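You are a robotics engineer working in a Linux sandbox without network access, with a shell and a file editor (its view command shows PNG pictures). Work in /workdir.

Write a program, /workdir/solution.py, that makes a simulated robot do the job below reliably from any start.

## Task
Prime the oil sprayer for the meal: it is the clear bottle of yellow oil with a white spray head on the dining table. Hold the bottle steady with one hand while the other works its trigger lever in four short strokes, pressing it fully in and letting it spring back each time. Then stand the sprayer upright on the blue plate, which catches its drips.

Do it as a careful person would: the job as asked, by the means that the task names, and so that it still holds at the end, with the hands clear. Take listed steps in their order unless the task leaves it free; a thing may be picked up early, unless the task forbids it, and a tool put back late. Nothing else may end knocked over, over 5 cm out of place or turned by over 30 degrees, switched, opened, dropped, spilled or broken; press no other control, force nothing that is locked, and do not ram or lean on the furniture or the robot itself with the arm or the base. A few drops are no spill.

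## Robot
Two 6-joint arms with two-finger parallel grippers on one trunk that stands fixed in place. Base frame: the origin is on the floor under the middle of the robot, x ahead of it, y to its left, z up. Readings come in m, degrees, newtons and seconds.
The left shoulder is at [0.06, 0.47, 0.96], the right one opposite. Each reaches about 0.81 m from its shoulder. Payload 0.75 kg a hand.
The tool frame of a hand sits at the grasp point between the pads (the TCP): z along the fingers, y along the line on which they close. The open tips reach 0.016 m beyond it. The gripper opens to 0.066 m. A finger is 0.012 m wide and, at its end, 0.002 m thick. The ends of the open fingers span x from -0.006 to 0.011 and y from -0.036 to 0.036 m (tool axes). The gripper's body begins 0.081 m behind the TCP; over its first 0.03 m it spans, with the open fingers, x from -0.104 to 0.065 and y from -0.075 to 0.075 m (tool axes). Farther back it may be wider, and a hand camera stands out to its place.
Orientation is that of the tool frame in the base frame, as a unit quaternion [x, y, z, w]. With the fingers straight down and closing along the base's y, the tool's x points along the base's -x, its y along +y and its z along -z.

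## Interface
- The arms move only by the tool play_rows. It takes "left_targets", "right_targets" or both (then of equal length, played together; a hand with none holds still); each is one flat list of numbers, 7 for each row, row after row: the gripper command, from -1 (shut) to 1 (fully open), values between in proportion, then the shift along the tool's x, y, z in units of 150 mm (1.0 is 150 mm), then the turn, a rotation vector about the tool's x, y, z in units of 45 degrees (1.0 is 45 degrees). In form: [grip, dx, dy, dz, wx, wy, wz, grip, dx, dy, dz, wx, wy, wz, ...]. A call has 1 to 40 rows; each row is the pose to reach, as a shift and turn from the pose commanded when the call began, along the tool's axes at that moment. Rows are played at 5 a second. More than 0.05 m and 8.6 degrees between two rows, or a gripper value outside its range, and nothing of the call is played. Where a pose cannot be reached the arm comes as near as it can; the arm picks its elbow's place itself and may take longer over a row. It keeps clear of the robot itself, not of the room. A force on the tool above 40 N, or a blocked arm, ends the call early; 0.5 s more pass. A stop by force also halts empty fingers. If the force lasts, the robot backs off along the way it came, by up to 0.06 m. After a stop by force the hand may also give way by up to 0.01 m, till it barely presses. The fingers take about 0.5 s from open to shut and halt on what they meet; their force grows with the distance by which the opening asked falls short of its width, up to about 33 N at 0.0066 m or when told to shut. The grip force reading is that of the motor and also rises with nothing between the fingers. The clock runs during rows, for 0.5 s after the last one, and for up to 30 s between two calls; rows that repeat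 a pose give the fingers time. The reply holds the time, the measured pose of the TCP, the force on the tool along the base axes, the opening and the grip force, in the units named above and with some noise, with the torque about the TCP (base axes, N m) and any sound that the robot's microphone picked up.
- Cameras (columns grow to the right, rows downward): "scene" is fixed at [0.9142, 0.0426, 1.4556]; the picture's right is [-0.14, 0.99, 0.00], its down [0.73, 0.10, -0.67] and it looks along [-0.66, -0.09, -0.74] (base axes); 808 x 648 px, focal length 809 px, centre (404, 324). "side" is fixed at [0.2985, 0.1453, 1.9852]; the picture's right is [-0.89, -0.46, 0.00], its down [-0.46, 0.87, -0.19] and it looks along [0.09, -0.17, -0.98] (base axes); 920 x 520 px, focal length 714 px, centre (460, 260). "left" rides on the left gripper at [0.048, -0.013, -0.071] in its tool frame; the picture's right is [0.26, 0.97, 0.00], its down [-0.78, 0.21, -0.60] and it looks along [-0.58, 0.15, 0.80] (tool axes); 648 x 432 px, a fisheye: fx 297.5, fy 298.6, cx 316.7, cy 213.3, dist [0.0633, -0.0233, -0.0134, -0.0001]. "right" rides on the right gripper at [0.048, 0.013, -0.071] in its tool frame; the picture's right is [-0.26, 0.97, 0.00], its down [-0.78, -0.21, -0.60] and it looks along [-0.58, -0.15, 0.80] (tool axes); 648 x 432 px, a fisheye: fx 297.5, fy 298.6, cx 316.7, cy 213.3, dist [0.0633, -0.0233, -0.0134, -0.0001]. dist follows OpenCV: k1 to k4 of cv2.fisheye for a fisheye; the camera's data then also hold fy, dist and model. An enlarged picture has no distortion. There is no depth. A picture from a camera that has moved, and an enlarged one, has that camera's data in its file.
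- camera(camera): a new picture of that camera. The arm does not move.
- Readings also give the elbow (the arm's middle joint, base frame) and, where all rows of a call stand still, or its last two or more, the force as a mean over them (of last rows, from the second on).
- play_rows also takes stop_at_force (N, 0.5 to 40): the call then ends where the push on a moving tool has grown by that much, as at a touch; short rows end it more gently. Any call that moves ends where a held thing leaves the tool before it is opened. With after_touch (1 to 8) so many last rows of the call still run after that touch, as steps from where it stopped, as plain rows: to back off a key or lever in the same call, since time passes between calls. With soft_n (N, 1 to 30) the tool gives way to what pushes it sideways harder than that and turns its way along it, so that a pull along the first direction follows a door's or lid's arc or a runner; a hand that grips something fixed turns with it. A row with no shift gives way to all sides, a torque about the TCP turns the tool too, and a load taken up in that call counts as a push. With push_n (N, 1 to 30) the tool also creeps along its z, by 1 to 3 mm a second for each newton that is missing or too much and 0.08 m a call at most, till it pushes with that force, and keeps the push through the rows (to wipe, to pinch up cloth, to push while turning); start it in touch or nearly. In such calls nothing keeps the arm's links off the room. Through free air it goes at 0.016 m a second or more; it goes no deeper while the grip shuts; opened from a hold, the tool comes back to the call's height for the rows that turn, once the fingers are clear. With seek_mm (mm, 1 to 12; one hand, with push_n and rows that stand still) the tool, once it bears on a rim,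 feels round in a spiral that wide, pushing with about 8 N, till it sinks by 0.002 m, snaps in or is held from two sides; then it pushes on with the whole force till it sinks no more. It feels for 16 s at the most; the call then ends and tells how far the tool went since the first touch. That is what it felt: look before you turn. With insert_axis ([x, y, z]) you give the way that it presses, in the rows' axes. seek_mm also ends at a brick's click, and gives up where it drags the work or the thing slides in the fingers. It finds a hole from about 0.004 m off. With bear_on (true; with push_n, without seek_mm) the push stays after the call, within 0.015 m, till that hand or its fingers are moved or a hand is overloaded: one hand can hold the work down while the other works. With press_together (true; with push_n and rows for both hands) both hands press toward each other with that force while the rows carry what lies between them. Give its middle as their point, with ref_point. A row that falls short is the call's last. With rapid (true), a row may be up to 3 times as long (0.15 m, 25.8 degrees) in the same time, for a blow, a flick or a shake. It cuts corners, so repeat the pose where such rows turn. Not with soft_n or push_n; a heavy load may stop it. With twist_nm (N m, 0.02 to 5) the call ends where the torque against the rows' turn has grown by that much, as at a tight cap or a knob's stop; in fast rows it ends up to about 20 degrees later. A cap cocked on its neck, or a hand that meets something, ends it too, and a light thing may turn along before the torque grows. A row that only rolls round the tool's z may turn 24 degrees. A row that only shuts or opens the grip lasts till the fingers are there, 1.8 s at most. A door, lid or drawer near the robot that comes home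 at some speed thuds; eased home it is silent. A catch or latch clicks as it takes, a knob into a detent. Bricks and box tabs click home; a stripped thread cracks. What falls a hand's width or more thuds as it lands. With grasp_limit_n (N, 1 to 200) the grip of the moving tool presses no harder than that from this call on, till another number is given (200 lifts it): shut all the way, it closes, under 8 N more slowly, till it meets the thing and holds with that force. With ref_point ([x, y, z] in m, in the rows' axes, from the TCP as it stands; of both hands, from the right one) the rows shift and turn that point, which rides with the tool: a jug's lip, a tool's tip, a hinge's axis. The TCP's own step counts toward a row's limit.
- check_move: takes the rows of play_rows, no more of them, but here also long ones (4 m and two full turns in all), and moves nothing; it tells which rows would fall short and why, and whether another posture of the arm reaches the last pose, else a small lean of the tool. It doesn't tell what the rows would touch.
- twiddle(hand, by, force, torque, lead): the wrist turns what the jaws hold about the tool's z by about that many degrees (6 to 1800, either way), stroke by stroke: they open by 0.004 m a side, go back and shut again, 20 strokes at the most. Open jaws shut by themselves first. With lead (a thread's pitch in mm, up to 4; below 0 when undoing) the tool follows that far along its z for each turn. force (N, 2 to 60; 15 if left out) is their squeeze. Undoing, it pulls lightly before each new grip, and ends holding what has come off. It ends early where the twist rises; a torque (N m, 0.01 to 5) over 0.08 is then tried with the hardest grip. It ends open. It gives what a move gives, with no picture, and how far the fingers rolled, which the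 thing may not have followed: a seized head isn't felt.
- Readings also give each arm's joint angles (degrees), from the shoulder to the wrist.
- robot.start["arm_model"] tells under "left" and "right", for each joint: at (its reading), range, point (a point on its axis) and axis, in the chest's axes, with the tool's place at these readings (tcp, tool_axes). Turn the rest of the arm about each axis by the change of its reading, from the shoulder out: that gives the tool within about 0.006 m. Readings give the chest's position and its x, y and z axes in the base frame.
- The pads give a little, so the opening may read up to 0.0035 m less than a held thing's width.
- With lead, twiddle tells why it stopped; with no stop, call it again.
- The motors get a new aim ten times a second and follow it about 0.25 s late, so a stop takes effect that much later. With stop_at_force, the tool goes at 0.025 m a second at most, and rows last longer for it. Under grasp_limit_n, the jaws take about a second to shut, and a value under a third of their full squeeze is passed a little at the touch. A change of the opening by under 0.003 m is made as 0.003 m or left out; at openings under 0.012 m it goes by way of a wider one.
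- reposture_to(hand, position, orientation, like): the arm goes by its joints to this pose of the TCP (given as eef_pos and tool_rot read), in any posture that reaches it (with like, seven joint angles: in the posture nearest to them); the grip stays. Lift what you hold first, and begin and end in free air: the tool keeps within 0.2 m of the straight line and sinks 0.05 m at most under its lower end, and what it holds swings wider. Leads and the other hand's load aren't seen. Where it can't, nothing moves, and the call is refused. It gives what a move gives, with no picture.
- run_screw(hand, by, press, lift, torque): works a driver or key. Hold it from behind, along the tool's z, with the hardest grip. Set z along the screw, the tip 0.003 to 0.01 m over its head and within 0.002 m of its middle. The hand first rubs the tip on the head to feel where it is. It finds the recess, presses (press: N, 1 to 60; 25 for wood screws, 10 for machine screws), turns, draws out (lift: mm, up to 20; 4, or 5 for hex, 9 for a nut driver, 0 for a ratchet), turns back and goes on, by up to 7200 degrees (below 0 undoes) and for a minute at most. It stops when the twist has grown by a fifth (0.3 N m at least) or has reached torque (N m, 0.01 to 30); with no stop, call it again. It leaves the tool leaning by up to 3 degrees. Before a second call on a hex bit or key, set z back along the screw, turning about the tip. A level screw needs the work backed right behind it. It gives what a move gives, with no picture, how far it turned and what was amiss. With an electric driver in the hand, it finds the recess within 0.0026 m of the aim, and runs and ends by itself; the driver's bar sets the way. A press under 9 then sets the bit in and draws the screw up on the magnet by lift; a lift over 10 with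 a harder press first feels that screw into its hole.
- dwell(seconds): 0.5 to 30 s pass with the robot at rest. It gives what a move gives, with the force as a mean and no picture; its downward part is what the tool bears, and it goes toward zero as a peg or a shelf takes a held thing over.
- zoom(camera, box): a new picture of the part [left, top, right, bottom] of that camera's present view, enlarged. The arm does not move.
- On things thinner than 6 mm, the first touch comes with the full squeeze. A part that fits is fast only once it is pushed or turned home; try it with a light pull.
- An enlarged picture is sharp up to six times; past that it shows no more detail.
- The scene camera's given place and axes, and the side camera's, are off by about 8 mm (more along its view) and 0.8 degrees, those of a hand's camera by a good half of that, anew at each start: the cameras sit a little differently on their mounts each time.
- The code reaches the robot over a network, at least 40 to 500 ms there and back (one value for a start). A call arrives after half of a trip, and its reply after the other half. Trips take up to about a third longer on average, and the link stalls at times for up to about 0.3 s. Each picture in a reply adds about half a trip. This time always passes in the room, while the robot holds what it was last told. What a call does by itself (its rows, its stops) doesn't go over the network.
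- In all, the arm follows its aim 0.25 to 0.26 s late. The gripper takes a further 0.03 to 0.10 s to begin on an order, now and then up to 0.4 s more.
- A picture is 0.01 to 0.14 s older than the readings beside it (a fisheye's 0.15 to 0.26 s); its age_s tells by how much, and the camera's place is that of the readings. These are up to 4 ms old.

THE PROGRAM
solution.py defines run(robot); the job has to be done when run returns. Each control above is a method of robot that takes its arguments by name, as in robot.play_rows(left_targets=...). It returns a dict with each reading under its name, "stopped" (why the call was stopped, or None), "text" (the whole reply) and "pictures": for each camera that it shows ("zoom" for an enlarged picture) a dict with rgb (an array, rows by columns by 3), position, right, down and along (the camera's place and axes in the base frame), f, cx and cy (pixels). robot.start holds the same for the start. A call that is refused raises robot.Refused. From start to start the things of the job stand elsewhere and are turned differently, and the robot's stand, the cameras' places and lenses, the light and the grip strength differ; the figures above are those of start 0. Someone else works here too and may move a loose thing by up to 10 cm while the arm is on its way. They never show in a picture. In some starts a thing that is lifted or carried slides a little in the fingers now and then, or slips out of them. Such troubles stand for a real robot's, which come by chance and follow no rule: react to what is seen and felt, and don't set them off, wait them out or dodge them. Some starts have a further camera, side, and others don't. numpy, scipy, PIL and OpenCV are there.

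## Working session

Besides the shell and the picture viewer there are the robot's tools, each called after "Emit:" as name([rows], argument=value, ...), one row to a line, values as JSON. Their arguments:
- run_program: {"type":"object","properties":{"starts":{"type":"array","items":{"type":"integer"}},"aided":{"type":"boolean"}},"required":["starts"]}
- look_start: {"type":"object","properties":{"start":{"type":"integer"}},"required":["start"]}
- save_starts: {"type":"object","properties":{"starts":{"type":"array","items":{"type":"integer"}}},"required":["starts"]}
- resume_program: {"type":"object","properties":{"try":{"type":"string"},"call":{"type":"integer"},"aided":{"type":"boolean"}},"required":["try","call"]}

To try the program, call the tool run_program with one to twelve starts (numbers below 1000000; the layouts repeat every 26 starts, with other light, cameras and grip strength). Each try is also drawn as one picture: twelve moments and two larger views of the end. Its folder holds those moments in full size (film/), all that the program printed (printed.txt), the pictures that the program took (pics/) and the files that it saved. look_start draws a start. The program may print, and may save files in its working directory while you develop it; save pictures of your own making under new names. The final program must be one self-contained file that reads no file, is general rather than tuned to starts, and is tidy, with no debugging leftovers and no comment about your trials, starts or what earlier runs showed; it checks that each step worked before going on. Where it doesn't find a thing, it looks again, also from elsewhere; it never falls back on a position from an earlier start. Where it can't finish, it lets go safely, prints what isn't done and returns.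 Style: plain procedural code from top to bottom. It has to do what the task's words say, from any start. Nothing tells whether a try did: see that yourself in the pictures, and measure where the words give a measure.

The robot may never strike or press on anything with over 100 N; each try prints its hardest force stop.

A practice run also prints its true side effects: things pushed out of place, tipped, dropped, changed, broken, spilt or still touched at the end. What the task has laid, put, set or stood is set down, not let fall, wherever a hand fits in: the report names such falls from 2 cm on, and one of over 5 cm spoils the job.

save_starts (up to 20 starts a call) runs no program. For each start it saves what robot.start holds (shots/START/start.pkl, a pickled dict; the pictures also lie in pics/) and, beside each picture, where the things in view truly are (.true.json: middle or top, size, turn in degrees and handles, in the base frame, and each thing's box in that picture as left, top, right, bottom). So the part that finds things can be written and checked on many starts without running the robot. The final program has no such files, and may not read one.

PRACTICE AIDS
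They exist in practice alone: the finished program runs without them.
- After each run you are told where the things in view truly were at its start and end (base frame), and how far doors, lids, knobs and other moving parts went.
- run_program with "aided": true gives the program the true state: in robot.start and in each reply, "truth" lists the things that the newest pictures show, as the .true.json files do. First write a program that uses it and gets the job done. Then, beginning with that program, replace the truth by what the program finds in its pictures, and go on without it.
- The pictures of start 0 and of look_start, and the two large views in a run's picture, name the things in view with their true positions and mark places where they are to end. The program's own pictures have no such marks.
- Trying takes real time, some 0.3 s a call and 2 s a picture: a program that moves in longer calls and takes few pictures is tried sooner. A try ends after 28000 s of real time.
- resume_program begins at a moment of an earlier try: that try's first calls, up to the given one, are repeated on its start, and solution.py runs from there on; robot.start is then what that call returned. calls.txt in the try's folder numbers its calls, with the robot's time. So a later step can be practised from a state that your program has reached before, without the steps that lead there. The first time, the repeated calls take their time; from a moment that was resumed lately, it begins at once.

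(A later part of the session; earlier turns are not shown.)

```bash
cd /workdir; cat src/00_head.py src/10_vision.py
```

```text
from contextlib import suppress
from types import SimpleNamespace

import cv2
import numpy as np
from scipy.ndimage import gaussian_filter1d, map_coordinates, maximum_filter1d
from scipy.spatial.transform import Rotation

UP = np.array([0.0, 0.0, 1.0])
TABLE = 0.75
PLATE_RADIUS = 0.105
PLATE_RIM = 0.02
PLATE_FLOOR = 0.008
OBSTACLE_RADIUS = 0.04
OIL_RADIUS, OIL_HEIGHTS = 0.0277, (0.005, 0.095)
NECK_RADIUS, NECK_HEIGHTS = 0.0224, (0.136, 0.171)
HEAD_RADIUS, HEAD_HEIGHTS = 0.0233, (0.176, 0.24)
PIVOT = np.array([0.0311, 0.0, 0.22])
TRIGGER_RADIUS = 0.0046
TRIGGER_LENGTH = 0.055
TRIGGER_SLANT = 19.7
TRIGGER_STOP = 20.4
TRIGGER_IN = 17.2
TRIGGER_OUT = 10.0
WEAK_MERIT, FAIR_MERIT, SURE_MERIT = 1.45, 1.7, 2.1
NOZZLE_ANGLES = np.arange(-180, 180, 4)
CLEAR_NOZZLE = 6
FINGER = np.array([[-0.0223, 0.0056, -0.04], [-0.0018, 0.0, 0.0178], [0.0079, 0.0, 0.0178],
                   [0.0079, 0.0027, 0.0178], [0.0162, 0.0191, -0.022]])

SIDE = {"left": 1, "right": -1}
OTHER = {"left": "right", "right": "left"}
SHOULDER = {hand: np.array([0.06, 0.47 * side, 0.96]) for hand, side in SIDE.items()}
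MIRROR = {"left": np.array([-1, 1, 1, -1, 1, -1]), "right": np.ones(6)}
UPPER_ARM = np.array([0.06, 0.0, 0.3])
FOREARM = 0.3
HAND = 0.2
SAG = np.array([0.0, -1.3, -0.55, 0.0, 0.0, 0.0])
SLACK = np.array([0.15, 1.05, 0.5, 0.0, 0.0, 0.0])
SLACK_GAIN = 10
GIVE = np.array([0.38, 0.32, 0.3, 0.45, 0.45, 3.0])
WEIGHT = 3.5
ROW_UNITS = np.repeat([0.15, np.radians(45)], 3)

PLATFORM_FRONT = 0.18
GRASP_HEIGHT = 0.112
GRASP_PITCH = 15
LOOK_PITCH = 30
LOOK_DISTANCE = 0.14
PRESS_POINT = np.array([0.05, 0.0, 0.18])
PRESS_OVERLAP = 0.009
LIGHTEST_PUSH = 8
HARDEST_PUSH = 26
PRESS_ROLL = 6
PRESS_PITCH = 8
FINGER_WEDGE = -7.4
LONGEST_STRETCH = 0.58
HOVER = 0.038
LEG = 0.05
DIRECTIONS = np.arange(-150, 151, 5)
REGRASP_COST = 2.5
EASY_LIFT, HARDEST_LIFT, EASY_LOWERING = 2.06, 2.13, 2.26
CLEARANCE = 0.17
LOOKOUTS = [(40, -18, 87, -3, 93, 10), (29, -3, 70, 3, 108, -30), (13, 13, 49, 10, 113, -63)]
HELD_OPENING = 0.058
GREATEST_SKEW = 16
READY_GAP = 0.036
STROKES = 4
ATTEMPTS = 30
FRUITLESS_GRASPS = 8


class Trouble(Exception):
    """A step did not go as planned."""


# ---------------------------------------------------------------- geometry

def unit(v):
    return v / (np.linalg.norm(v, axis=-1, keepdims=True) + 1e-15)


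def turn(axis, degrees):
    return Rotation.from_euler(axis, degrees, degrees=True).as_matrix()


def spin(vector):
    return Rotation.from_rotvec(vector).as_matrix()


def wrap(degrees):
    return (degrees + 180) % 360 - 180


def heading(degrees):
    return np.array([np.cos(np.radians(degrees)), np.sin(np.radians(degrees)), 0.0])


def azimuth(v):
    return np.degrees(np.arctan2(v[1], v[0]))


def grid(*axes):
    return np.stack(np.meshgrid(*axes, indexing="ij"), -1).reshape(-1, len(axes))


def span(half, step):
    count = round(half / step)
    return np.arange(-count, count + 1) * step


def cylinder(radius, low, high, rounding):
    """Points on an upright cylinder with rounded rims."""
    rings = []
    for a in np.radians([0, 22, 45, 68, 90]):
        r, rise = radius - rounding * (1 - np.cos(a)), rounding * (1 - np.sin(a))
        rings += [(r, low + rise), (r, high - rise)]
    return np.array([r * heading(a) + z * UP for r, z in rings for a in range(0, 360, 10)])


def sprayer_part(name, pressed=0.0):
    """Points on a convex part, in the sprayer's frame: z up from its foot, x along the nozzle."""
    if name == "trigger":
        return PIVOT + ROD @ turn("y", pressed - TRIGGER_SLANT).T
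    return PARTS[name]


PARTS = {"oil": cylinder(OIL_RADIUS, *OIL_HEIGHTS, 0.002),
         "neck": cylinder(NECK_RADIUS, *NECK_HEIGHTS, 0.0),
         "head": cylinder(HEAD_RADIUS, *HEAD_HEIGHTS, 0.005),
         "nozzle": grid([0.020, 0.0366], [-0.0105, 0.0105], [0.225, 0.239])}
CUES = {"oil": "yellow", "neck": "lab", "head": "lab", "nozzle": "lab", "trigger": "lab"}
TABLE_SPOTS = grid(np.arange(0.2, 0.9, 0.006), np.arange(-0.6, 0.55, 0.006), [TABLE])
ROD = cylinder(TRIGGER_RADIUS, -TRIGGER_LENGTH, 0.0, 0.0)[:72]


# ---------------------------------------------------------------- pictures

def colour_gains(rgb):
    """Gains that take out a camera's colour cast, judged by the greys among wood and floor."""
    pixels = rgb[::4, ::4].reshape(-1, 3).astype(float)
    pixels = pixels[(pixels.min(1) > 20) & (pixels.max(1) < 245)]
    warmth = pixels[:, 0] / pixels[:, 2]
    low, high = np.percentile(warmth, [12, 24])
    greys = pixels[(warmth >= low) & (warmth <= high)]
    return np.clip(np.median(greys[:, 1:2] / greys, axis=0) * [0.97, 1, 1.05], 0.7, 1.4)


def make_view(picture, gains):
    """A picture's camera model together with the colour maps that the fits work on."""
    rgb = cv2.GaussianBlur((picture["rgb"] * gains / 255).astype(np.float32), (0, 0), 0.9)
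    red, green, blue = cv2.split(rgb)
    yellow = (np.minimum(red, green) - blue - 0.7 * np.abs(0.9 * red - green)) / (red + 0.04)
    rgb = np.minimum(rgb, 1)
    lab = cv2.cvtColor(rgb, cv2.COLOR_RGB2Lab)
    chroma, hue = cv2.cartToPolar(*cv2.split(lab)[1:], angleInDegrees=True)
    return {"eye": np.array(picture["position"], float),
            "axes": np.array([picture["right"], picture["down"], picture["along"]], float),
            "focal": np.array([picture["f"], picture.get("fy", picture["f"])]),
            "centre": np.array([picture["cx"], picture["cy"]]),
            "dist": picture["dist"] if picture.get("model") == "fisheye" else None,
            "size": np.array(rgb.shape[1::-1]),
            "rgb": rgb,
            "lab": lab,
            "wood": 1.0 * (chroma > 10) * (hue > 40) * (hue < 74),
            "yellow": np.clip((yellow - 0.03) / 0.35, 0, 1),
            "deep yellow": np.clip((yellow - 0.28) / 0.15, 0, 1),
            "blue": np.clip(((blue - green) / (blue + 0.04) - 0.14) / 0.1, 0, 1),
            "teal": np.clip(((green - red) / (green + 0.08) - 0.14) / 0.06, 0, 1) * (blue < 1.35 * green),
            "screens": []}


def project(view, points):
    local = (points - view["eye"]) @ view["axes"].T
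    if view["dist"] is None:
        flat = local[..., :2] / np.maximum(local[..., 2:], 1e-3)
    else:
        radius = np.linalg.norm(local[..., :2], axis=-1, keepdims=True) + 1e-12
        angle = np.minimum(np.arctan2(radius, local[..., 2:]), 1.3)
        bent = angle * np.polyval([*view["dist"][::-1], 1], angle ** 2)
        flat = local[..., :2] / radius * bent
    return view["centre"] + view["focal"] * flat


def read(image, pixels):
    """Bilinear samples of an image at an array of pixels."""
    at = [pixels[..., 1], pixels[..., 0]]
    if image.ndim == 2:
        return map_coordinates(image, at, order=1, mode="nearest")
    return np.stack([read(image[..., c], pixels) for c in range(3)], -1)


def in_sight(view, points, border=3):
    """Which points lie inside the picture and not behind the hand's own fingers."""
    pixels = project(view, points)
    seen = ((pixels > border) & (pixels < view["size"] - 1 - border)).all(-1)
    if view["dist"] is not None:
        seen &= np.linalg.norm(pixels - view["centre"], axis=-1) < 305
    rays = unit(points - view["eye"])
    for normals in view["screens"]:
        seen &= (rays @ normals.T > 0.012).any(-1)
    return seen


def edge_profiles(view, points, outward, reach, cue):
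    """Edge strength (0 to 1) at each whole pixel along the outward normals of outline points."""
    pixels = project(view, points)
    normals = unit(project(view, points + 1e-4 * outward) - pixels)
    line = pixels[:, None] + np.arange(-reach - 1, reach + 2)[:, None] * normals[:, None]
    sideways = normals[:, None, ::-1] * [1.5, -1.5]
    values = sum(read(view[cue], line + k * sideways) for k in (-1, 0, 1)) / 3
    drop = values[:, :-2] - values[:, 2:]
    if cue == "yellow":
        strength = np.maximum(drop, 0) / 0.15 * np.clip(2 - 2 * values[:, 2:], 0, 1)
    else:
        strength = np.linalg.norm(drop, axis=-1) / 4.0
    return pixels, normals, strength ** 2 / (1 + strength ** 2), strength


def match_scores(view, points, outward, cue, moved, blur):
    """Summed edge strength for several displaced copies (first axis of moved) of an outline."""
    pixels = project(view, points)
    normals = unit(project(view, points + 1e-4 * outward) - pixels)
    offsets = np.round(((project(view, moved) - pixels) * normals).sum(-1)).astype(int)
    reach = min(np.abs(offsets).max(), 200) + 3
    edges = gaussian_filter1d(edge_profiles(view, points, outward, reach, cue)[2], blur, axis=1)
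    found = edges[np.arange(len(points)), np.clip(offsets + reach, 0, 2 * reach)]
    return (found * in_sight(view, moved)).sum(-1)


def snap(view, outlines, place, values, mean, spread, widths):
    """Adjust values so that the placed outlines lie on the picture's edges.

    outlines(values) lists (name, cue, points, outward) and place(name, points, values) carries
    them into the view's frame; mean and spread hold the values where the picture says little.
    """
    values, spread = np.array(values, float), np.array(spread, float)
    for width in widths:
        targets = []
        for name, cue, points, outward in outlines(values):
            here = place(name, points, values)
            reach = int(2 * width) + 2
            pixels, normals, edges, raw = edge_profiles(
                view, here, place(name, points + outward, values) - here, reach, cue)
            near = np.exp(-0.5 * (np.arange(-reach, reach + 1) / width) ** 2)
            peaks = np.zeros_like(edges)
            peaks[:, 1:-1] = (raw[:, 1:-1] >= raw[:, 2:]) & (raw[:, 1:-1] > raw[:, :-2])
            best = np.clip((peaks * edges * near).argmax(1), 1, 2 * reach - 1)
            rows = np.arange(len(best))
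            before, top, after = raw[rows, best - 1], raw[rows, best], raw[rows, best + 1]
            fine = np.clip((after - before) / np.maximum(2 * (2 * top - before - after), 1e-6), -.5, .5)
            targets.append((name, points, pixels + (best - reach + fine)[:, None] * normals, normals,
                            (peaks * edges)[rows, best] * in_sight(view, here)))
        if not targets:
            return values, {}

        def misses(v):
            return [((project(view, place(name, points, v)) - goal) * normals).sum(-1)
                    for name, points, goal, normals, _ in targets]

        strength = np.concatenate([target[4] for target in targets])
        miss = np.concatenate(misses(values))
        slope = np.stack([(np.concatenate(misses(values + 1e-3 * step)) - miss) * 1e3
                          for step in np.diag(spread)], 1)
        change = np.zeros(len(values))
        for softness in (width, width / 2, width / 3):
            weight = strength / (1 + ((miss + slope @ change) / softness) ** 2) / 4
            change = np.linalg.solve(slope.T @ (slope * weight[:, None]) + np.eye(len(values)),
                                     (mean - values) / spread - slope.T @ (weight * miss))
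        values = values + change * spread
    return values, {target[0]: float(np.mean(target[4] * (np.abs(miss) < 1.5)))
                    for target, miss in zip(targets, misses(values))}


# ---------------------------------------------------------------- the hand cameras

def finger_edges(opening, eye):
    """For each finger, the three edges that outline it to the hand camera, with outward normals."""
    fingers = []
    for side in (-1, 1):
        corners = (FINGER + [0, opening / 2, 0]) * [1, side, 1]
        edges = []
        for a, b in ((corners[0], corners[1]), (corners[1], corners[2]), (corners[3], corners[4])):
            normal = unit(np.cross(a - eye, b - eye))
            edges.append((a, b, normal * np.sign(normal @ (eye - corners.mean(0)))))
        fingers.append(edges)
    return fingers


def calibrate_mount(view, tcp, tool, opening):
    """Where a hand camera truly sits in its tool frame, from the outline of the open fingers."""
    eye, axes = (view["eye"] - tcp) @ tool, view["axes"] @ tool
    view = dict(view, eye=eye, axes=axes)
    edges = sum(finger_edges(opening, eye), [])
    along = [np.linspace(0.1, 0.9, 4 + int(300 * np.linalg.norm(b - a))) for a, b, _ in edges]
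    points = np.array([a + t * (b - a) for (a, b, _), ts in zip(edges, along) for t in ts])
    outward = np.array([normal for (_, _, normal), ts in zip(edges, along) for _ in ts])
    shifts = grid(*[span(0.012, 0.0012)] * 3)
    scores = match_scores(view, points, outward, "lab", points + shifts[:, None], 1.5)
    values, quality = snap(view, lambda v: [("fingers", "lab", points, outward)],
                           lambda _, p, v: eye + (p - eye) @ spin(v[3:]).T + v[:3],
                           [*shifts[scores.argmax()], 0, 0, 0], np.zeros(6),
                           [0.004] * 3 + [0.006] * 3, [4, 3, 2, 2])
    twist = spin(values[3:])
    return {"eye": eye - values[:3] @ twist, "axes": axes @ twist, "quality": quality["fingers"]}


def mounted(view, mount, tcp, tool, opening):
    """A hand camera's view, placed by its calibrated mount in the frame of that arm's readings."""
    screens = [np.array([tool @ normal for _, _, normal in edges])
               for edges in finger_edges(opening, mount["eye"])]
    return dict(view, eye=tcp + tool @ mount["eye"], axes=mount["axes"] @ tool.T, screens=screens)


# ---------------------------------------------------------------- finding the sprayer

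def outline(cloud, eye, count):
    """Evenly spaced points on the outline of a convex cloud seen from eye, with outward normals."""
    rays = cloud - eye
    forward = unit(rays.mean(0))
    across = np.linalg.svd(forward[None])[2][1:]
    flat = rays @ across.T / (rays @ forward)[:, None]
    hull = cv2.convexHull(flat.astype(np.float32) * 1000, returnPoints=False).ravel()
    hull = np.append(hull, hull[0])
    arc = np.append(0, np.cumsum(np.linalg.norm(np.diff(flat[hull], axis=0), axis=1)))
    at = (np.arange(count) + 0.5) / count * arc[-1]
    points = np.stack([np.interp(at, arc, cloud[hull, k]) for k in range(3)], 1)
    normals = unit(np.cross(np.diff(cloud[hull], axis=0)[np.searchsorted(arc, at) - 1], points - eye))
    return points, normals * np.sign(normals @ -forward)[:, None]


def part_outline(name, eye, pressed=0.0):
    """The outline of a part that the head leaves visible, all in the sprayer's frame."""
    count = {"oil": 90, "neck": 70, "head": 70, "nozzle": 20, "trigger": 44}[name]
    points, outward = outline(sprayer_part(name, pressed), eye, count)
    if name in ("neck", "head"):
        return points, outward
    path = points[:, None] + unit(eye - points)[:, None] * np.arange(0, 0.2, 0.004)[:, None]
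    covered = (np.hypot(path[..., 0], path[..., 1]) < HEAD_RADIUS + 0.001) \
        & (path[..., 2] > 0.135) & (path[..., 2] < 0.239)
    free = ~covered.any(1)
    return points[free], outward[free]


def placed_outline(view, pose, name):
    points, outward = part_outline(name, (view["eye"] - pose["foot"]) @ pose["axes"], pose["pressed"])
    return pose["foot"] + points @ pose["axes"].T, outward @ pose["axes"].T


def upright(foot, nozzle=0.0):
    return {"foot": np.array(foot, float), "axes": turn("z", nozzle), "pressed": 0.0}


def refine_sprayer(view, pose, names, spread, widths):
    """Snap the named parts to the picture. spread: position (m), lean, nozzle, trigger (degrees)."""
    middle = 0.09 * UP

    def posed(v):
        axes = pose["axes"] @ spin([v[3], v[4], 0]) @ turn("z", v[5])
        return dict(pose, foot=pose["foot"] + (pose["axes"] - axes) @ middle + v[:3], axes=axes,
                    pressed=pose["pressed"] + v[6])

    def outlines(v):
        now = posed(v)
        found = []
        for name in names:
            points, outward = part_outline(name, (view["eye"] - now["foot"]) @ now["axes"], now["pressed"])
            seen = in_sight(view, now["foot"] + points @ now["axes"].T)
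            points, outward = points[seen], outward[seen]
            if name == "trigger":
                back = turn("y", now["pressed"])
                points, outward = PIVOT + (points - PIVOT) @ back, outward @ back
            if len(points) > 3:
                found.append((name, CUES[name], points, outward))
        return found

    def place(name, points, v):
        now = posed(v)
        if name == "trigger":
            points = PIVOT + (points - PIVOT) @ turn("y", now["pressed"]).T
        return now["foot"] + points @ now["axes"].T

    position, lean, nozzle, trigger = spread
    values, quality = snap(view, outlines, place, np.zeros(7), np.zeros(7),
                           [position] * 3 + [np.radians(lean)] * 2 + [nozzle, trigger], widths)
    return dict(posed(values), quality=quality)


def silhouettes(view, feet, axes, radius, low, high):
    """For many poses of a cylinder at once: pixels on its outline, their outward normals and which are in sight."""
    height = ((view["eye"] - feet) * axes).sum(1, keepdims=True)
    radial = view["eye"] - feet - height * axes
    graze = np.arccos(np.minimum(radius / np.linalg.norm(radial, axis=1, keepdims=True), 1))
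    part, level = np.linspace(0, 1, 7)[:-1], np.zeros(6)
    angles = np.hstack([graze + level, graze + part * (2 * np.pi * (height > high) - 2 * graze),
                        level - graze, part * (2 * graze - 2 * np.pi * (height < low)) - graze])[..., None]
    heights = low + (high - low) * np.hstack([part, level + 1, 1 - part, level])[:, None]
    toward = unit(radial)[:, None]
    corners = feet[:, None] + heights * axes[:, None] \
        + radius * (np.cos(angles) * toward + np.sin(angles) * np.cross(axes[:, None], toward))
    pixels = project(view, corners)
    sides = np.roll(pixels, -1, 1) - pixels
    return pixels + sides / 2, unit(sides[..., ::-1] * [-1, 1]), in_sight(view, (corners + np.roll(corners, -1, 1)) / 2)


def oriented_edges(view):
    """Maps of edge strength, one for each of eight directions across the edge. Clutter scores near zero."""
    if "edges" not in view:
        dx, dy = (cv2.Sobel(view["lab"], cv2.CV_32F, *order) / 16 for order in ((1, 0), (0, 1)))
        power = np.array([((dx * np.cos(a) + dy * np.sin(a)) ** 2).sum(-1) for a in np.arange(8) * np.pi / 8], np.float32)
        power = power / (1 + power) * (power / (power.max(0) + 1e-6)) ** 4
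        view["edges"] = power - 0.7 * power.mean(0)
    return view["edges"]


def pose_scores(view, feet, axes, blur, lower):
    """How well many poses of the head and a lower part, the oil or the neck, agree with a blurred picture.

    Outlines should lie along edges, and the oil's should have yellow inside it only.
    """
    def at(pixels):
        return tuple(np.clip(np.round(pixels).astype(int), 0, view["size"] - 1).T[::-1].swapaxes(1, 2))

    def mean(values, seen):
        return (values * seen).sum(1) / (seen.sum(1) + 4)

    def edge_score(pixels, normals, seen):
        direction = np.round(np.arctan2(normals[..., 1], normals[..., 0]) * 8 / np.pi).astype(int) % 8
        return mean(edges[(direction, *at(pixels))], seen)

    edges = np.tanh(np.array([cv2.GaussianBlur(edge, (0, 0), blur) for edge in oriented_edges(view)]) * blur)
    head = edge_score(*silhouettes(view, feet, axes, HEAD_RADIUS, *HEAD_HEIGHTS))
    if lower == "neck":
        return head + edge_score(*silhouettes(view, feet, axes, NECK_RADIUS, *NECK_HEIGHTS))
    yellow = cv2.GaussianBlur(view["yellow"], (0, 0), blur / 2)
    pixels, normals, seen = silhouettes(view, feet, axes, OIL_RADIUS, *OIL_HEIGHTS)
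    inside, outside = (yellow[at(pixels + side * (1 + blur) * normals)] for side in (-1, 1))
    return head + mean(1.3 * inside - outside, seen) + 0.6 * edge_score(pixels, normals, seen)


def merit(pose):
    return sum(pose["quality"].values())


def fit_sprayer(view, pose, reach, lean, lower="oil"):
    """The bottle's axis in one picture, from a pose that may be off by reach (one for each of its axes, or for all) and lean.

    A swarm of poses is thinned out and resampled ever more finely; its best members are snapped to the edges.
    """
    random = np.random.default_rng(0)
    middle = pose["foot"] + GRASP_HEIGHT * pose["axes"][:, 2]
    ranges = np.append(np.broadcast_to(reach, 3), np.radians([lean, lean]))
    pixel = np.linalg.norm(middle - view["eye"]) / view["focal"][0]
    swarm = random.uniform(-1, 1, (5000, 5))
    for spread in (0.16, 0.11, 0.07, 0.045, 0.03, 0.02):
        leans = spin((swarm * ranges)[:, 3:] @ pose["axes"].T[:2])
        axes = leans @ pose["axes"][:, 2]
        feet = middle + (swarm * ranges)[:, :3] @ pose["axes"].T - GRASP_HEIGHT * axes
        blur = np.clip(0.8 * spread * np.max(reach) / pixel, 1.5, 12)
        order = np.argsort(0.02 * (swarm ** 2).sum(1) - pose_scores(view, feet, axes, blur, lower))
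        swarm = np.repeat(swarm[order[:120]], 12, 0) + random.normal(0, spread, (1440, 5)) * [1, 1, 1, 1.5, 1.5]
    starts = [pose] + [dict(pose, foot=feet[k], axes=leans[k] @ pose["axes"]) for k in order[[0, 15]]]
    fits = [refine_sprayer(view, start, [lower, "head"], (0.01, min(lean / 2, 4), 1, 1), [4, 3, 2, 2]) for start in starts]
    for fit in fits:
        fit["quality"]["match"] = pose_scores(view, fit["foot"][None], fit["axes"].T[2:], 2.0, lower)[0]
    return max(fits, key=lambda fit: merit(fit) + 0.1 * (fit is fits[0]))


def nozzle_scores(view, pose):
    """How well the picture supports each of NOZZLE_ANGLES as the nozzle's azimuth."""
    face = pose["foot"] + np.linspace(0.18, 0.23, 8)[:, None] * pose["axes"][:, 2]
    white = np.median(read(view["lab"], project(view, face)), axis=0)
    blur = max(1.0, 0.001 * view["focal"][0] / np.linalg.norm(face[0] - view["eye"]))
    reach = int(3 * blur)
    near = np.exp(-0.5 * (np.arange(-reach, reach + 1) / (1.5 * blur)) ** 2)
    scores = np.zeros(len(NOZZLE_ANGLES))
    for k, angle in enumerate(NOZZLE_ANGLES):
        turned = dict(pose, axes=pose["axes"] @ turn("z", angle - azimuth(pose["axes"][:, 0])))
        for name in ("nozzle", "trigger"):
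            points, outward = placed_outline(view, turned, name)
            seen = in_sight(view, points)
            points, outward = points[seen], outward[seen]
            if len(points):
                edges = (edge_profiles(view, points, outward, reach, "lab")[2] * near).max(1)
                colour = read(view["lab"], project(view, points - 0.003 * outward)) - white
                alike = np.exp(-0.5 * ((colour / [25, 8, 10]) ** 2).sum(1))
                scores[k] += (edges * alike - 0.3).sum()
    return scores


def convincing(pose):
    """Whether a fit is good enough to stand for the sprayer without any earlier sighting."""
    return merit(pose) > SURE_MERIT and pose["quality"].get("oil", 0) > 0.35


def share(view, image, spots, sideways, heights, nearer=0.0):
    """For each spot on the table, the mean of an image over a panel that stands there facing the camera."""
    across = unit(np.cross(UP, spots - view["eye"]))
    panel = grid(sideways, heights)
    points = (spots + nearer * np.cross(UP, across))[:, None] + panel[:, :1] * across[:, None] + panel[:, 1:] * UP
    seen = in_sight(view, points)
    return (read(image, project(view, points)) * seen).sum(1) / np.maximum(seen.sum(1), len(panel) / 2)


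def search_sprayer(view, level, lean):
    """The best fit among the spots on a level that look like yellow oil under a white head, or None."""
    oil, lab = view["deep yellow"], view["lab"]
    tint = np.hypot(lab[..., 1], lab[..., 2]) / (lab[..., 0] + 1)
    white = np.clip((lab[..., 0] - 35) / 25, 0, 1) * np.clip((0.42 - tint) / 0.15, 0, 1)
    spots = TABLE_SPOTS + (level - TABLE) * UP
    spots = spots[share(view, oil, spots, [0], [0.02, 0.07]) > 0.3]
    body = share(view, oil, spots, [-0.02, 0, 0.02], [0.01, 0.04, 0.07, 0.09])
    beside = share(view, oil, spots, [-0.035, 0.035], [0.02, 0.05, 0.08]) \
        + 0.5 * share(view, oil, spots, [-0.015, 0.015], [0.135, 0.15])
    head = share(view, white, spots, [-0.015, 0, 0.015], [0.18, 0.205, 0.23])
    scores = (body - 0.8 * beside) * (0.3 + 0.7 * head)
    fits = []
    while len(fits) < 4 and scores.max(initial=0) > 0.3:
        spot = spots[scores.argmax()]
        fits.append(fit_sprayer(view, upright(spot), 0.025, lean))
        scores[np.linalg.norm(spots - spot, axis=1) < 0.05] = 0
    fits = [fit for fit in fits if convincing(fit) and abs(fit["foot"][2] - level) < 0.06]
    return max(fits, key=merit, default=None)


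# ---------------------------------------------------------------- finding the plate, the obstacles and bare table

def search_plate(view):
    """The middle of the blue plate, at the table's height, and a score from 0 to 1."""
    def ring(spots, radii):
        points = spots[:, None] + [r * heading(a) + PLATE_RIM * UP for r in radii for a in range(0, 360, 15)]
        seen = in_sight(view, points)
        return (read(view["blue"], project(view, points)) * seen).sum(1) \
            / np.maximum(seen.sum(1), 0.6 * seen.shape[1])

    spots = TABLE_SPOTS[::7]
    middle = spots[(ring(spots, [0.04, 0.08]) - ring(spots, [0.125])).argmax()]
    spots = middle + grid(span(0.036, 0.002), span(0.036, 0.002), [0])
    scores = ring(spots, PLATE_RADIUS - np.array([0.004, 0.018, 0.028])) \
        - ring(spots, PLATE_RADIUS + np.array([0.004, 0.01, 0.02]))
    return spots[scores.argmax()], scores.max()


def search_obstacles(view, foot, plate):
    """Spots where a mug, a jug or the like, as wide as OBSTACLE_RADIUS, seems to stand."""
    spots = TABLE_SPOTS[(np.linalg.norm(TABLE_SPOTS - foot, axis=1) > 0.095)
                        & (np.linalg.norm(TABLE_SPOTS - plate, axis=1) > PLATE_RADIUS + 0.015)][::2]
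    glaze = np.maximum(view["deep yellow"], view["teal"])
    return spots[share(view, glaze, spots, [-0.022, 0, 0.022], [0.02, 0.045, 0.07], 0.033) > 0.8]


def search_room(views, foot, plate):
    """Spots near the plate that have nothing but it, the sprayer and the table's reddish wood all round them.

    The table's legs are of that wood too, so no spot lies much nearer to the robot than those two things.
    """
    spots = plate + grid(span(0.25, 0.025), span(0.25, 0.025), [0])
    spots = spots[(np.linalg.norm(spots - plate, axis=1) < 0.26) & (spots[:, 0] > min(foot[0], plate[0]) - 0.03)]
    points = spots[:, None] + [r * heading(a) for r in (0.04, 0.08) for a in range(0, 360, 15)]
    bare = np.any([(read(view["wood"], project(view, points)) > 0.5) & in_sight(view, points) for view in views], axis=0)
    bare |= (np.linalg.norm(points - foot, axis=2) < 0.05) | (np.linalg.norm(points - plate, axis=2) < PLATE_RADIUS + 0.02)
    return spots[bare.mean(1) > 0.96]
```

```bash
cd /workdir; cat src/20_motion.py src/30_plan.py
```

```text
# ---------------------------------------------------------------- the arms

def aim(direction, pitch):
    """Tool axes for fingers that point along an azimuth, pitch degrees below level, camera underneath."""
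    return turn("z", direction) @ turn("y", 90 + pitch)


def forward(hand, joints):
    """Tool pose for the angles of base, shoulder, elbow and the three wrist joints."""
    base, shoulder, elbow, twist, bend, roll = joints
    upper = turn("z", base) @ turn("y", shoulder)
    fore = upper @ turn("y", elbow)
    tool = fore @ turn("ZYZ", [twist, bend, roll])
    return SHOULDER[hand] + upper @ UPPER_ARM + FOREARM * fore[:, 2] + HAND * tool[:, 2], tool


def inverse(hand, tcp, tool):
    """Joint angles for a tool pose, with the elbow up and the wrist bent upward, as work at the table needs."""
    wrist = tcp - HAND * tool[:, 2] - SHOULDER[hand]
    stretch, upper = np.linalg.norm(wrist), np.linalg.norm(UPPER_ARM)
    slope = np.degrees(np.arccos(wrist[2] / stretch))

    def corner(near, far):
        return np.degrees(np.arccos(np.clip((near ** 2 + stretch ** 2 - far ** 2) / (2 * near * stretch), -1, 1)))

    shoulder = slope - corner(upper, FOREARM) - np.degrees(np.arcsin(UPPER_ARM[0] / upper))
    fore = slope + corner(FOREARM, upper)
    rest = (turn("z", azimuth(wrist)) @ turn("y", fore)).T @ tool
    return np.array([azimuth(wrist), shoulder, fore - shoulder, azimuth(-rest[:, 2]),
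                     -np.degrees(np.arccos(np.clip(rest[2, 2], -1, 1))), azimuth(rest[2] * [1, -1, 0])])


def raised(hand, pose):
    """Joint angles that have the wrist as at a pose, but high above everything on the table."""
    return np.append(inverse(hand, pose[0] + CLEARANCE * UP, pose[1])[:3], inverse(hand, *pose)[3:])


def burden(hand, pose):
    """A measure of the weight on the shoulder. Not far above HARDEST_LIFT, it can hold the bottle but not raise it."""
    tcp, wrist = (np.linalg.norm((pose[0] - back * pose[1][:, 2] - SHOULDER[hand])[:2]) for back in (0, HAND))
    return (turn("y", inverse(hand, *pose)[1]) @ UPPER_ARM)[0] + wrist + 2 * tcp


def call(job, name, **arguments):
    reply = getattr(job.robot, name)(**arguments)
    if "left_eef_pos" in reply:
        job.readings = reply
    return reply


def pose_of(job, hand):
    return (np.array(job.readings[hand + "_eef_pos"]),
            Rotation.from_quat(job.readings[hand + "_tool_rot"]).as_matrix())


def joints_of(job, hand):
    return inverse(hand, *pose_of(job, hand))


def rotation_vector(matrix):
    return Rotation.from_matrix(matrix).as_rotvec()


def pose_error(job, hand, goal):
    """The shift and the turn (rotation vector) that would take a hand to a goal pose."""
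    tcp, tool = pose_of(job, hand)
    return np.array([goal[0] - tcp, rotation_vector(goal[1] @ tool.T)])


def push_lead(hand, joints, force, offset=(0, 0, 0)):
    """How far each joint must be led, in degrees, for the tool to exert a force at an offset along its axes."""
    places = [tcp + tool @ offset for tcp, tool in
              (forward(hand, joints + np.degrees(step)) for step in 1e-4 * np.eye(7, 6))]
    return GIVE * ((places[:6] - places[6]) @ force) / 1e-4


def sag(job, hand, joints):
    """The lead with which an arm stays at these joint angles under its own weight and its load."""
    return SAG + job.trim[hand] + push_lead(hand, joints, WEIGHT * UP * (hand == job.holder))


def travel(job, hand, joints, halvings=2):
    """Swing an arm through free air to the given joint angles, in shorter legs if one is refused."""
    lead = SAG + np.clip(SLACK_GAIN * (joints - joints_of(job, hand)), -SLACK, SLACK)
    tcp, tool = forward(hand, joints + lead)
    try:
        reply = call(job, "reposture_to", hand=hand, position=tcp.tolist(),
                     orientation=Rotation.from_matrix(tool).as_quat().tolist(),
                     like=np.insert(joints * MIRROR[hand], 2, 0).tolist())
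    except job.robot.Refused as refusal:
        if not halvings:
            raise Trouble(f"the {hand} arm finds no way: {refusal}") from refusal
        halfway = (np.delete(job.readings[hand + "_joint angles"], 2) * MIRROR[hand] + joints) / 2
        for leg in (halfway, joints):
            travel(job, hand, leg, halvings - 1)
        return
    job.lead[hand], job.trim[hand] = lead, np.zeros(6)
    if reply["stopped"]:
        raise Trouble(f"the {hand} arm was stopped on its way: {reply['stopped']}")


def descend(job, hand, pose):
    """Take a hand from up high to a pose near the table, coming down from straight above."""
    travel(job, hand, raised(hand, pose))
    job.low[hand] = True
    travel(job, hand, inverse(hand, *pose))


def play(job, aims, **options):
    """Take arms through lists of joint aims, the first of which is the one that they have now."""
    targets = {}
    for hand, (start, *rest) in aims.items():
        origin, axes = forward(hand, start)
        poses = (forward(hand, joints) for joints in rest)
        steps = [np.append((tcp - origin) @ axes, rotation_vector(axes.T @ tool)) for tcp, tool in poses]
        targets[hand + "_targets"] = np.insert(steps / ROW_UNITS, 0, job.grip[hand], 1).ravel().tolist()
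    stopped = call(job, "play_rows", **targets, **options)["stopped"]
    for hand in aims:
        joints = joints_of(job, hand)
        balance = sag(job, hand, joints)
        job.lead[hand] = balance + np.clip(aims[hand][-1] - joints - balance, -SLACK, SLACK) * (not stopped)
    return stopped


def drive(job, hand, goal, speed, **options):
    """Play one straight move and return why it was stopped, if it was.

    Friction leaves every joint some slack: each is led by that much the way it has to go, and let go at the end.
    """
    (tcp, tool), (shift, twist) = pose_of(job, hand), pose_error(job, hand, goal)
    rows = int(np.clip(np.ceil(5 * (np.linalg.norm(shift) + 0.3 * np.linalg.norm(twist)) / speed), 2, 36))
    joints = joints_of(job, hand)
    aims = [joints + job.lead[hand]]
    slack = job.lead[hand] - sag(job, hand, joints)
    for phase in np.linspace(0, 1, rows + 1)[1:]:
        part = phase - 0.1 * np.sin(2 * np.pi * phase)
        before, joints = joints, inverse(hand, tcp + part * shift, spin(part * twist) @ tool)
        slack = np.clip(slack + SLACK_GAIN * (joints - before), -SLACK, SLACK)
        aims.append(joints + sag(job, hand, joints) + slack)
    return play(job, {hand: aims + [aims[-1]] * 3 + [aims[-1] - slack]}, **options)


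def overburdened(job, hand):
    return hand == job.holder and burden(hand, pose_of(job, hand)) > HARDEST_LIFT


def spare_shoulder(job, hand, goal):
    """The goal, put a little farther out if that saves an overburdened shoulder from having to rise."""
    base, shoulder = joints_of(job, hand)[:2]
    for farther in np.arange(0, 0.021, 0.002) * overburdened(job, hand):
        eased = goal[0] + farther * heading(base), goal[1]
        if inverse(hand, *eased)[1] > shoulder:
            return eased
    return goal


def move(job, hand, goal, speed, tolerance):
    """Move in a straight line and correct until the readings show the hand at its goal.

    What shoulder and elbow fall short by is put down to gravity and kept as a trim for the moves that follow.
    """
    for _ in range(5):
        goal = spare_shoulder(job, hand, goal)
        if np.linalg.norm(pose_error(job, hand, goal) * [[1], [0.1]], axis=1).max() < tolerance:
            return
        stopped = drive(job, hand, goal, speed)
        if stopped:
            raise Trouble(f"a move of the {hand} hand was stopped: {stopped}")
        shortfall = (inverse(hand, *goal) - joints_of(job, hand)) * (SAG != 0)
        job.trim[hand] = np.clip(job.trim[hand] + 0.6 * shortfall, -1.5, 1.5)
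    if np.linalg.norm(pose_error(job, hand, goal)[0]) > tolerance + 0.006:
        raise Trouble(f"the {hand} hand does not get to its goal")


def set_grip(job, hand, grip):
    job.grip[hand] = grip
    call(job, "play_rows", **{hand + "_targets": [grip, 0, 0, 0, 0, 0, 0] * 4})


# ---------------------------------------------------------------- planning

def hold_pose(foot, direction, standoff=0.0):
    """The tool pose for a grasp round the glass from the side, or for a place short of it."""
    return foot + GRASP_HEIGHT * UP - standoff * heading(direction), aim(direction, GRASP_PITCH)


def backed_off(pose, rise):
    """The pose from which a hand takes its first look, before it goes in to a working pose."""
    direction = azimuth(pose[1][:, 2])
    return pose[0] + rise * UP - LOOK_DISTANCE * heading(direction), aim(direction, LOOK_PITCH)


def trigger_tip(sprayer):
    return sprayer["foot"] + sprayer["axes"] @ PRESS_POINT


def press_pose(sprayer, skew, standoff=0.0):
    """The tool pose that has the side of the fingers ready before the trigger, or a place short of it.

    skew is the angle from the holding hand's direction to the nozzle. Whatever it is, the two hands face
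    each other, so that the push goes straight onto a holding finger and does not tip the bottle between the pads.
    """
    side = np.sign(skew)
    axes = sprayer["axes"] @ turn("z", 90 * side - skew)
    return (trigger_tip(sprayer) + axes @ [READY_GAP, side * (PRESS_OVERLAP - standoff), 0],
            axes @ turn("y", PRESS_ROLL) @ aim(side * (90 + FINGER_WEDGE), PRESS_PITCH))


def viewing_pose(hand, sprayer, skew, standoff=0.115):
    """The press pose, moved back and aside so that the hand's camera has the sprayer between the open fingers."""
    place, attitude = press_pose(sprayer, skew, standoff)
    aside = 0.08 * np.sign(skew) - 0.016 * SIDE[hand]
    return place + aside * attitude[:, 1] - 0.02 * UP, attitude


def stretch_of(hand, pose):
    return np.linalg.norm(pose[0] - HAND * pose[1][:, 2] - SHOULDER[hand])


def strain(hand, pose):
    """A cost that grows as an arm nears its limits and is infinite beyond them."""
    stretch = stretch_of(hand, pose)
    _, shoulder, _, twist, bend, _ = inverse(hand, *pose)
    excess = np.array([1 - (LONGEST_STRETCH - stretch) / 0.07, (0.3 - stretch) / 0.1, (shoulder - 50) / 13,
                       (abs(twist) - 115) / 35, (-bend - 70) / 30])
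    return np.inf if excess.max() > 1 else (np.maximum(excess, 0) ** 2).sum()


def hold_cost(scene, hand, foot, direction, standoff=0.0, easy=EASY_LIFT):
    """The cost of holding the bottle at a spot, with room for the hand to come and go by standoff."""
    trail = foot - np.arange(0.04, 0.13 + standoff, 0.02)[:, None] * heading(direction)
    room = np.linalg.norm((scene.obstacles[:, None] - trail)[..., :2], axis=2).min(initial=1) - OBSTACLE_RADIUS
    if room < 0.03 or trail[-1, 0] < PLATFORM_FRONT + 0.02:
        return np.inf
    pose = hold_pose(foot, direction)
    return max(strain(hand, pose), strain(hand, backed_off(pose, 0.02)) if standoff else 0) \
        + 2 * (max(0.08 - room, 0) / 0.04) ** 2 + (max(burden(hand, pose) - easy, 0) / 0.05) ** 2


def grasp_costs(scene, hand, foot, easy=EASY_LIFT):
    return np.array([hold_cost(scene, hand, foot, direction, 0.1, easy) for direction in DIRECTIONS])


def way_clear(scene, hand, start, end):
    """Whether the held bottle can go straight from one (foot, direction) to another."""
    return all(np.isfinite(hold_cost(scene, hand, start[0] + part * (end[0] - start[0]),
                                     start[1] + part * (end[1] - start[1])))
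               for part in np.linspace(0.15, 0.85, 6))


def leverage(foot, direction):
    """The longer of the lever arms that a push in a direction has about the arms' base joints."""
    return max(abs(np.cross(foot - shoulder, heading(direction))[2]) for shoulder in SHOULDER.values())


def spare_spots(scene):
    """Where the bottle can stand beside the plate: on bare table, or on the way to where it was found."""
    way = (scene.home - scene.plate) * [1, 1, 0]
    spots = [*scene.room, *(scene.plate + away * unit(way) for away in np.arange(0.015, np.linalg.norm(way) + 0.02, 0.03))]
    return [spot for spot in spots if np.linalg.norm(spot - scene.plate) > PLATE_RADIUS + 0.055]


def choose_station(scene, hand, skew):
    """The cheapest (cost, foot, direction) at which one hand holds the bottle for the other to press.

    skew is the angle from the holding hand's direction to the nozzle.
    """
    stations = []
    for foot in (scene.plate, scene.plate + 0.02 * heading(azimuth(SHOULDER[hand] - scene.plate)), *spare_spots(scene)):
        for direction in -SIDE[hand] * np.arange(50, 131, 2.5):
            sprayer = upright(foot + HOVER * UP, direction + skew)
            poses = press_pose(sprayer, skew), backed_off(viewing_pose(OTHER[hand], sprayer, skew, 0), -0.01)
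            cost = hold_cost(scene, hand, foot, direction, easy=HARDEST_LIFT) + 5 * np.linalg.norm(foot - scene.plate) \
                + (max(leverage(foot, direction + 90) - 0.44, 0) / 0.04) ** 2 \
                + max(strain(OTHER[hand], pose) for pose in poses)
            stations.append((cost, foot, direction))
    return min(stations, key=lambda station: station[0])


def choose_placing(scene, hand, direction):
    """The cheapest (cost, foot, direction) with which a hand that points in a direction stands the bottle on the plate."""
    costs = grasp_costs(scene, hand, scene.plate, EASY_LOWERING) + np.abs(DIRECTIONS - direction) / 100
    return costs.min(), scene.plate, DIRECTIONS[costs.argmin()]


def plan_grasp(scene, primed, tried):
    """The next grasp: the one that finishes the job or, failing that, one that stands the bottle handier.

    To be primed, the bottle has to be held with its trigger to one side of the hand.
    What remains to be done is costed for each spot (first axis) and each way the nozzle may point (second axis).
    A grasp costs more each time that it has been tried at this spot.
    """
    nozzles, nozzle = np.arange(0, 360, 5), round(scene.nozzle / 5) % 72
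    skews = (nozzles[:, None] - DIRECTIONS) // 5 % 72
    spots = [scene.foot, *spare_spots(scene)]
    costs = {hand: np.array([grasp_costs(scene, hand, spot) for spot in spots]) for hand in SIDE}
    for hand, direction, foot in tried:
        costs[hand][0] += 0.7 * (np.abs(DIRECTIONS - direction) < 12) * (np.linalg.norm(foot - scene.foot) < 0.04)
    remaining = np.full((len(spots), len(nozzles)), np.inf)
    options = []
    for hand in SIDE:
        placing = choose_placing(scene, hand, -90 * SIDE[hand])
        for skew in (90, -90):
            cost, foot, direction = (0, *placing[1:]) if primed else choose_station(scene, hand, skew)
            askew = wrap(nozzles[skews] - skew) * (not primed)
            total = cost + placing[0] + costs[hand][:, None] + np.where(np.abs(askew) > 7, np.inf, (askew / 8) ** 2)
            remaining = np.minimum(remaining, total.min(2))
            options += [(value, hand, grasp, foot, direction, True) for grasp, value in zip(DIRECTIONS, total[0, nozzle])]
    for _ in range(3):
        onward = REGRASP_COST + maximum_filter1d(remaining, 3, mode="wrap")
        leaving = {hand: costs[hand][:, None] + onward[:, (nozzles[:, None] + DIRECTIONS) // 5 % 72] for hand in SIDE}
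        for hand in SIDE:
            remaining = np.minimum(remaining, (costs[hand][:, None] + leaving[hand].min((0, 2))[skews]).min(2))
    for hand in SIDE:
        for spot, ending in zip(spots, leaving[hand]):
            total = costs[hand][0][:, None] + ending[skews[nozzle]] + np.abs(DIRECTIONS - DIRECTIONS[:, None]) / 200 \
                + np.linalg.norm(spot - scene.foot)
            options += [(total[i, k], hand, DIRECTIONS[i], spot, DIRECTIONS[k], False) for i, k in np.argwhere(total < np.inf)]
    for cost, hand, grasp, foot, direction, final in sorted(options, key=lambda option: option[0]):
        if cost < np.inf and way_clear(scene, hand, (scene.foot, grasp), (foot, direction)):
            return SimpleNamespace(hand=hand, grasp=grasp, foot=foot, direction=direction, final=final, cost=cost)
    raise Trouble("no hand can take the sprayer where it stands")
```

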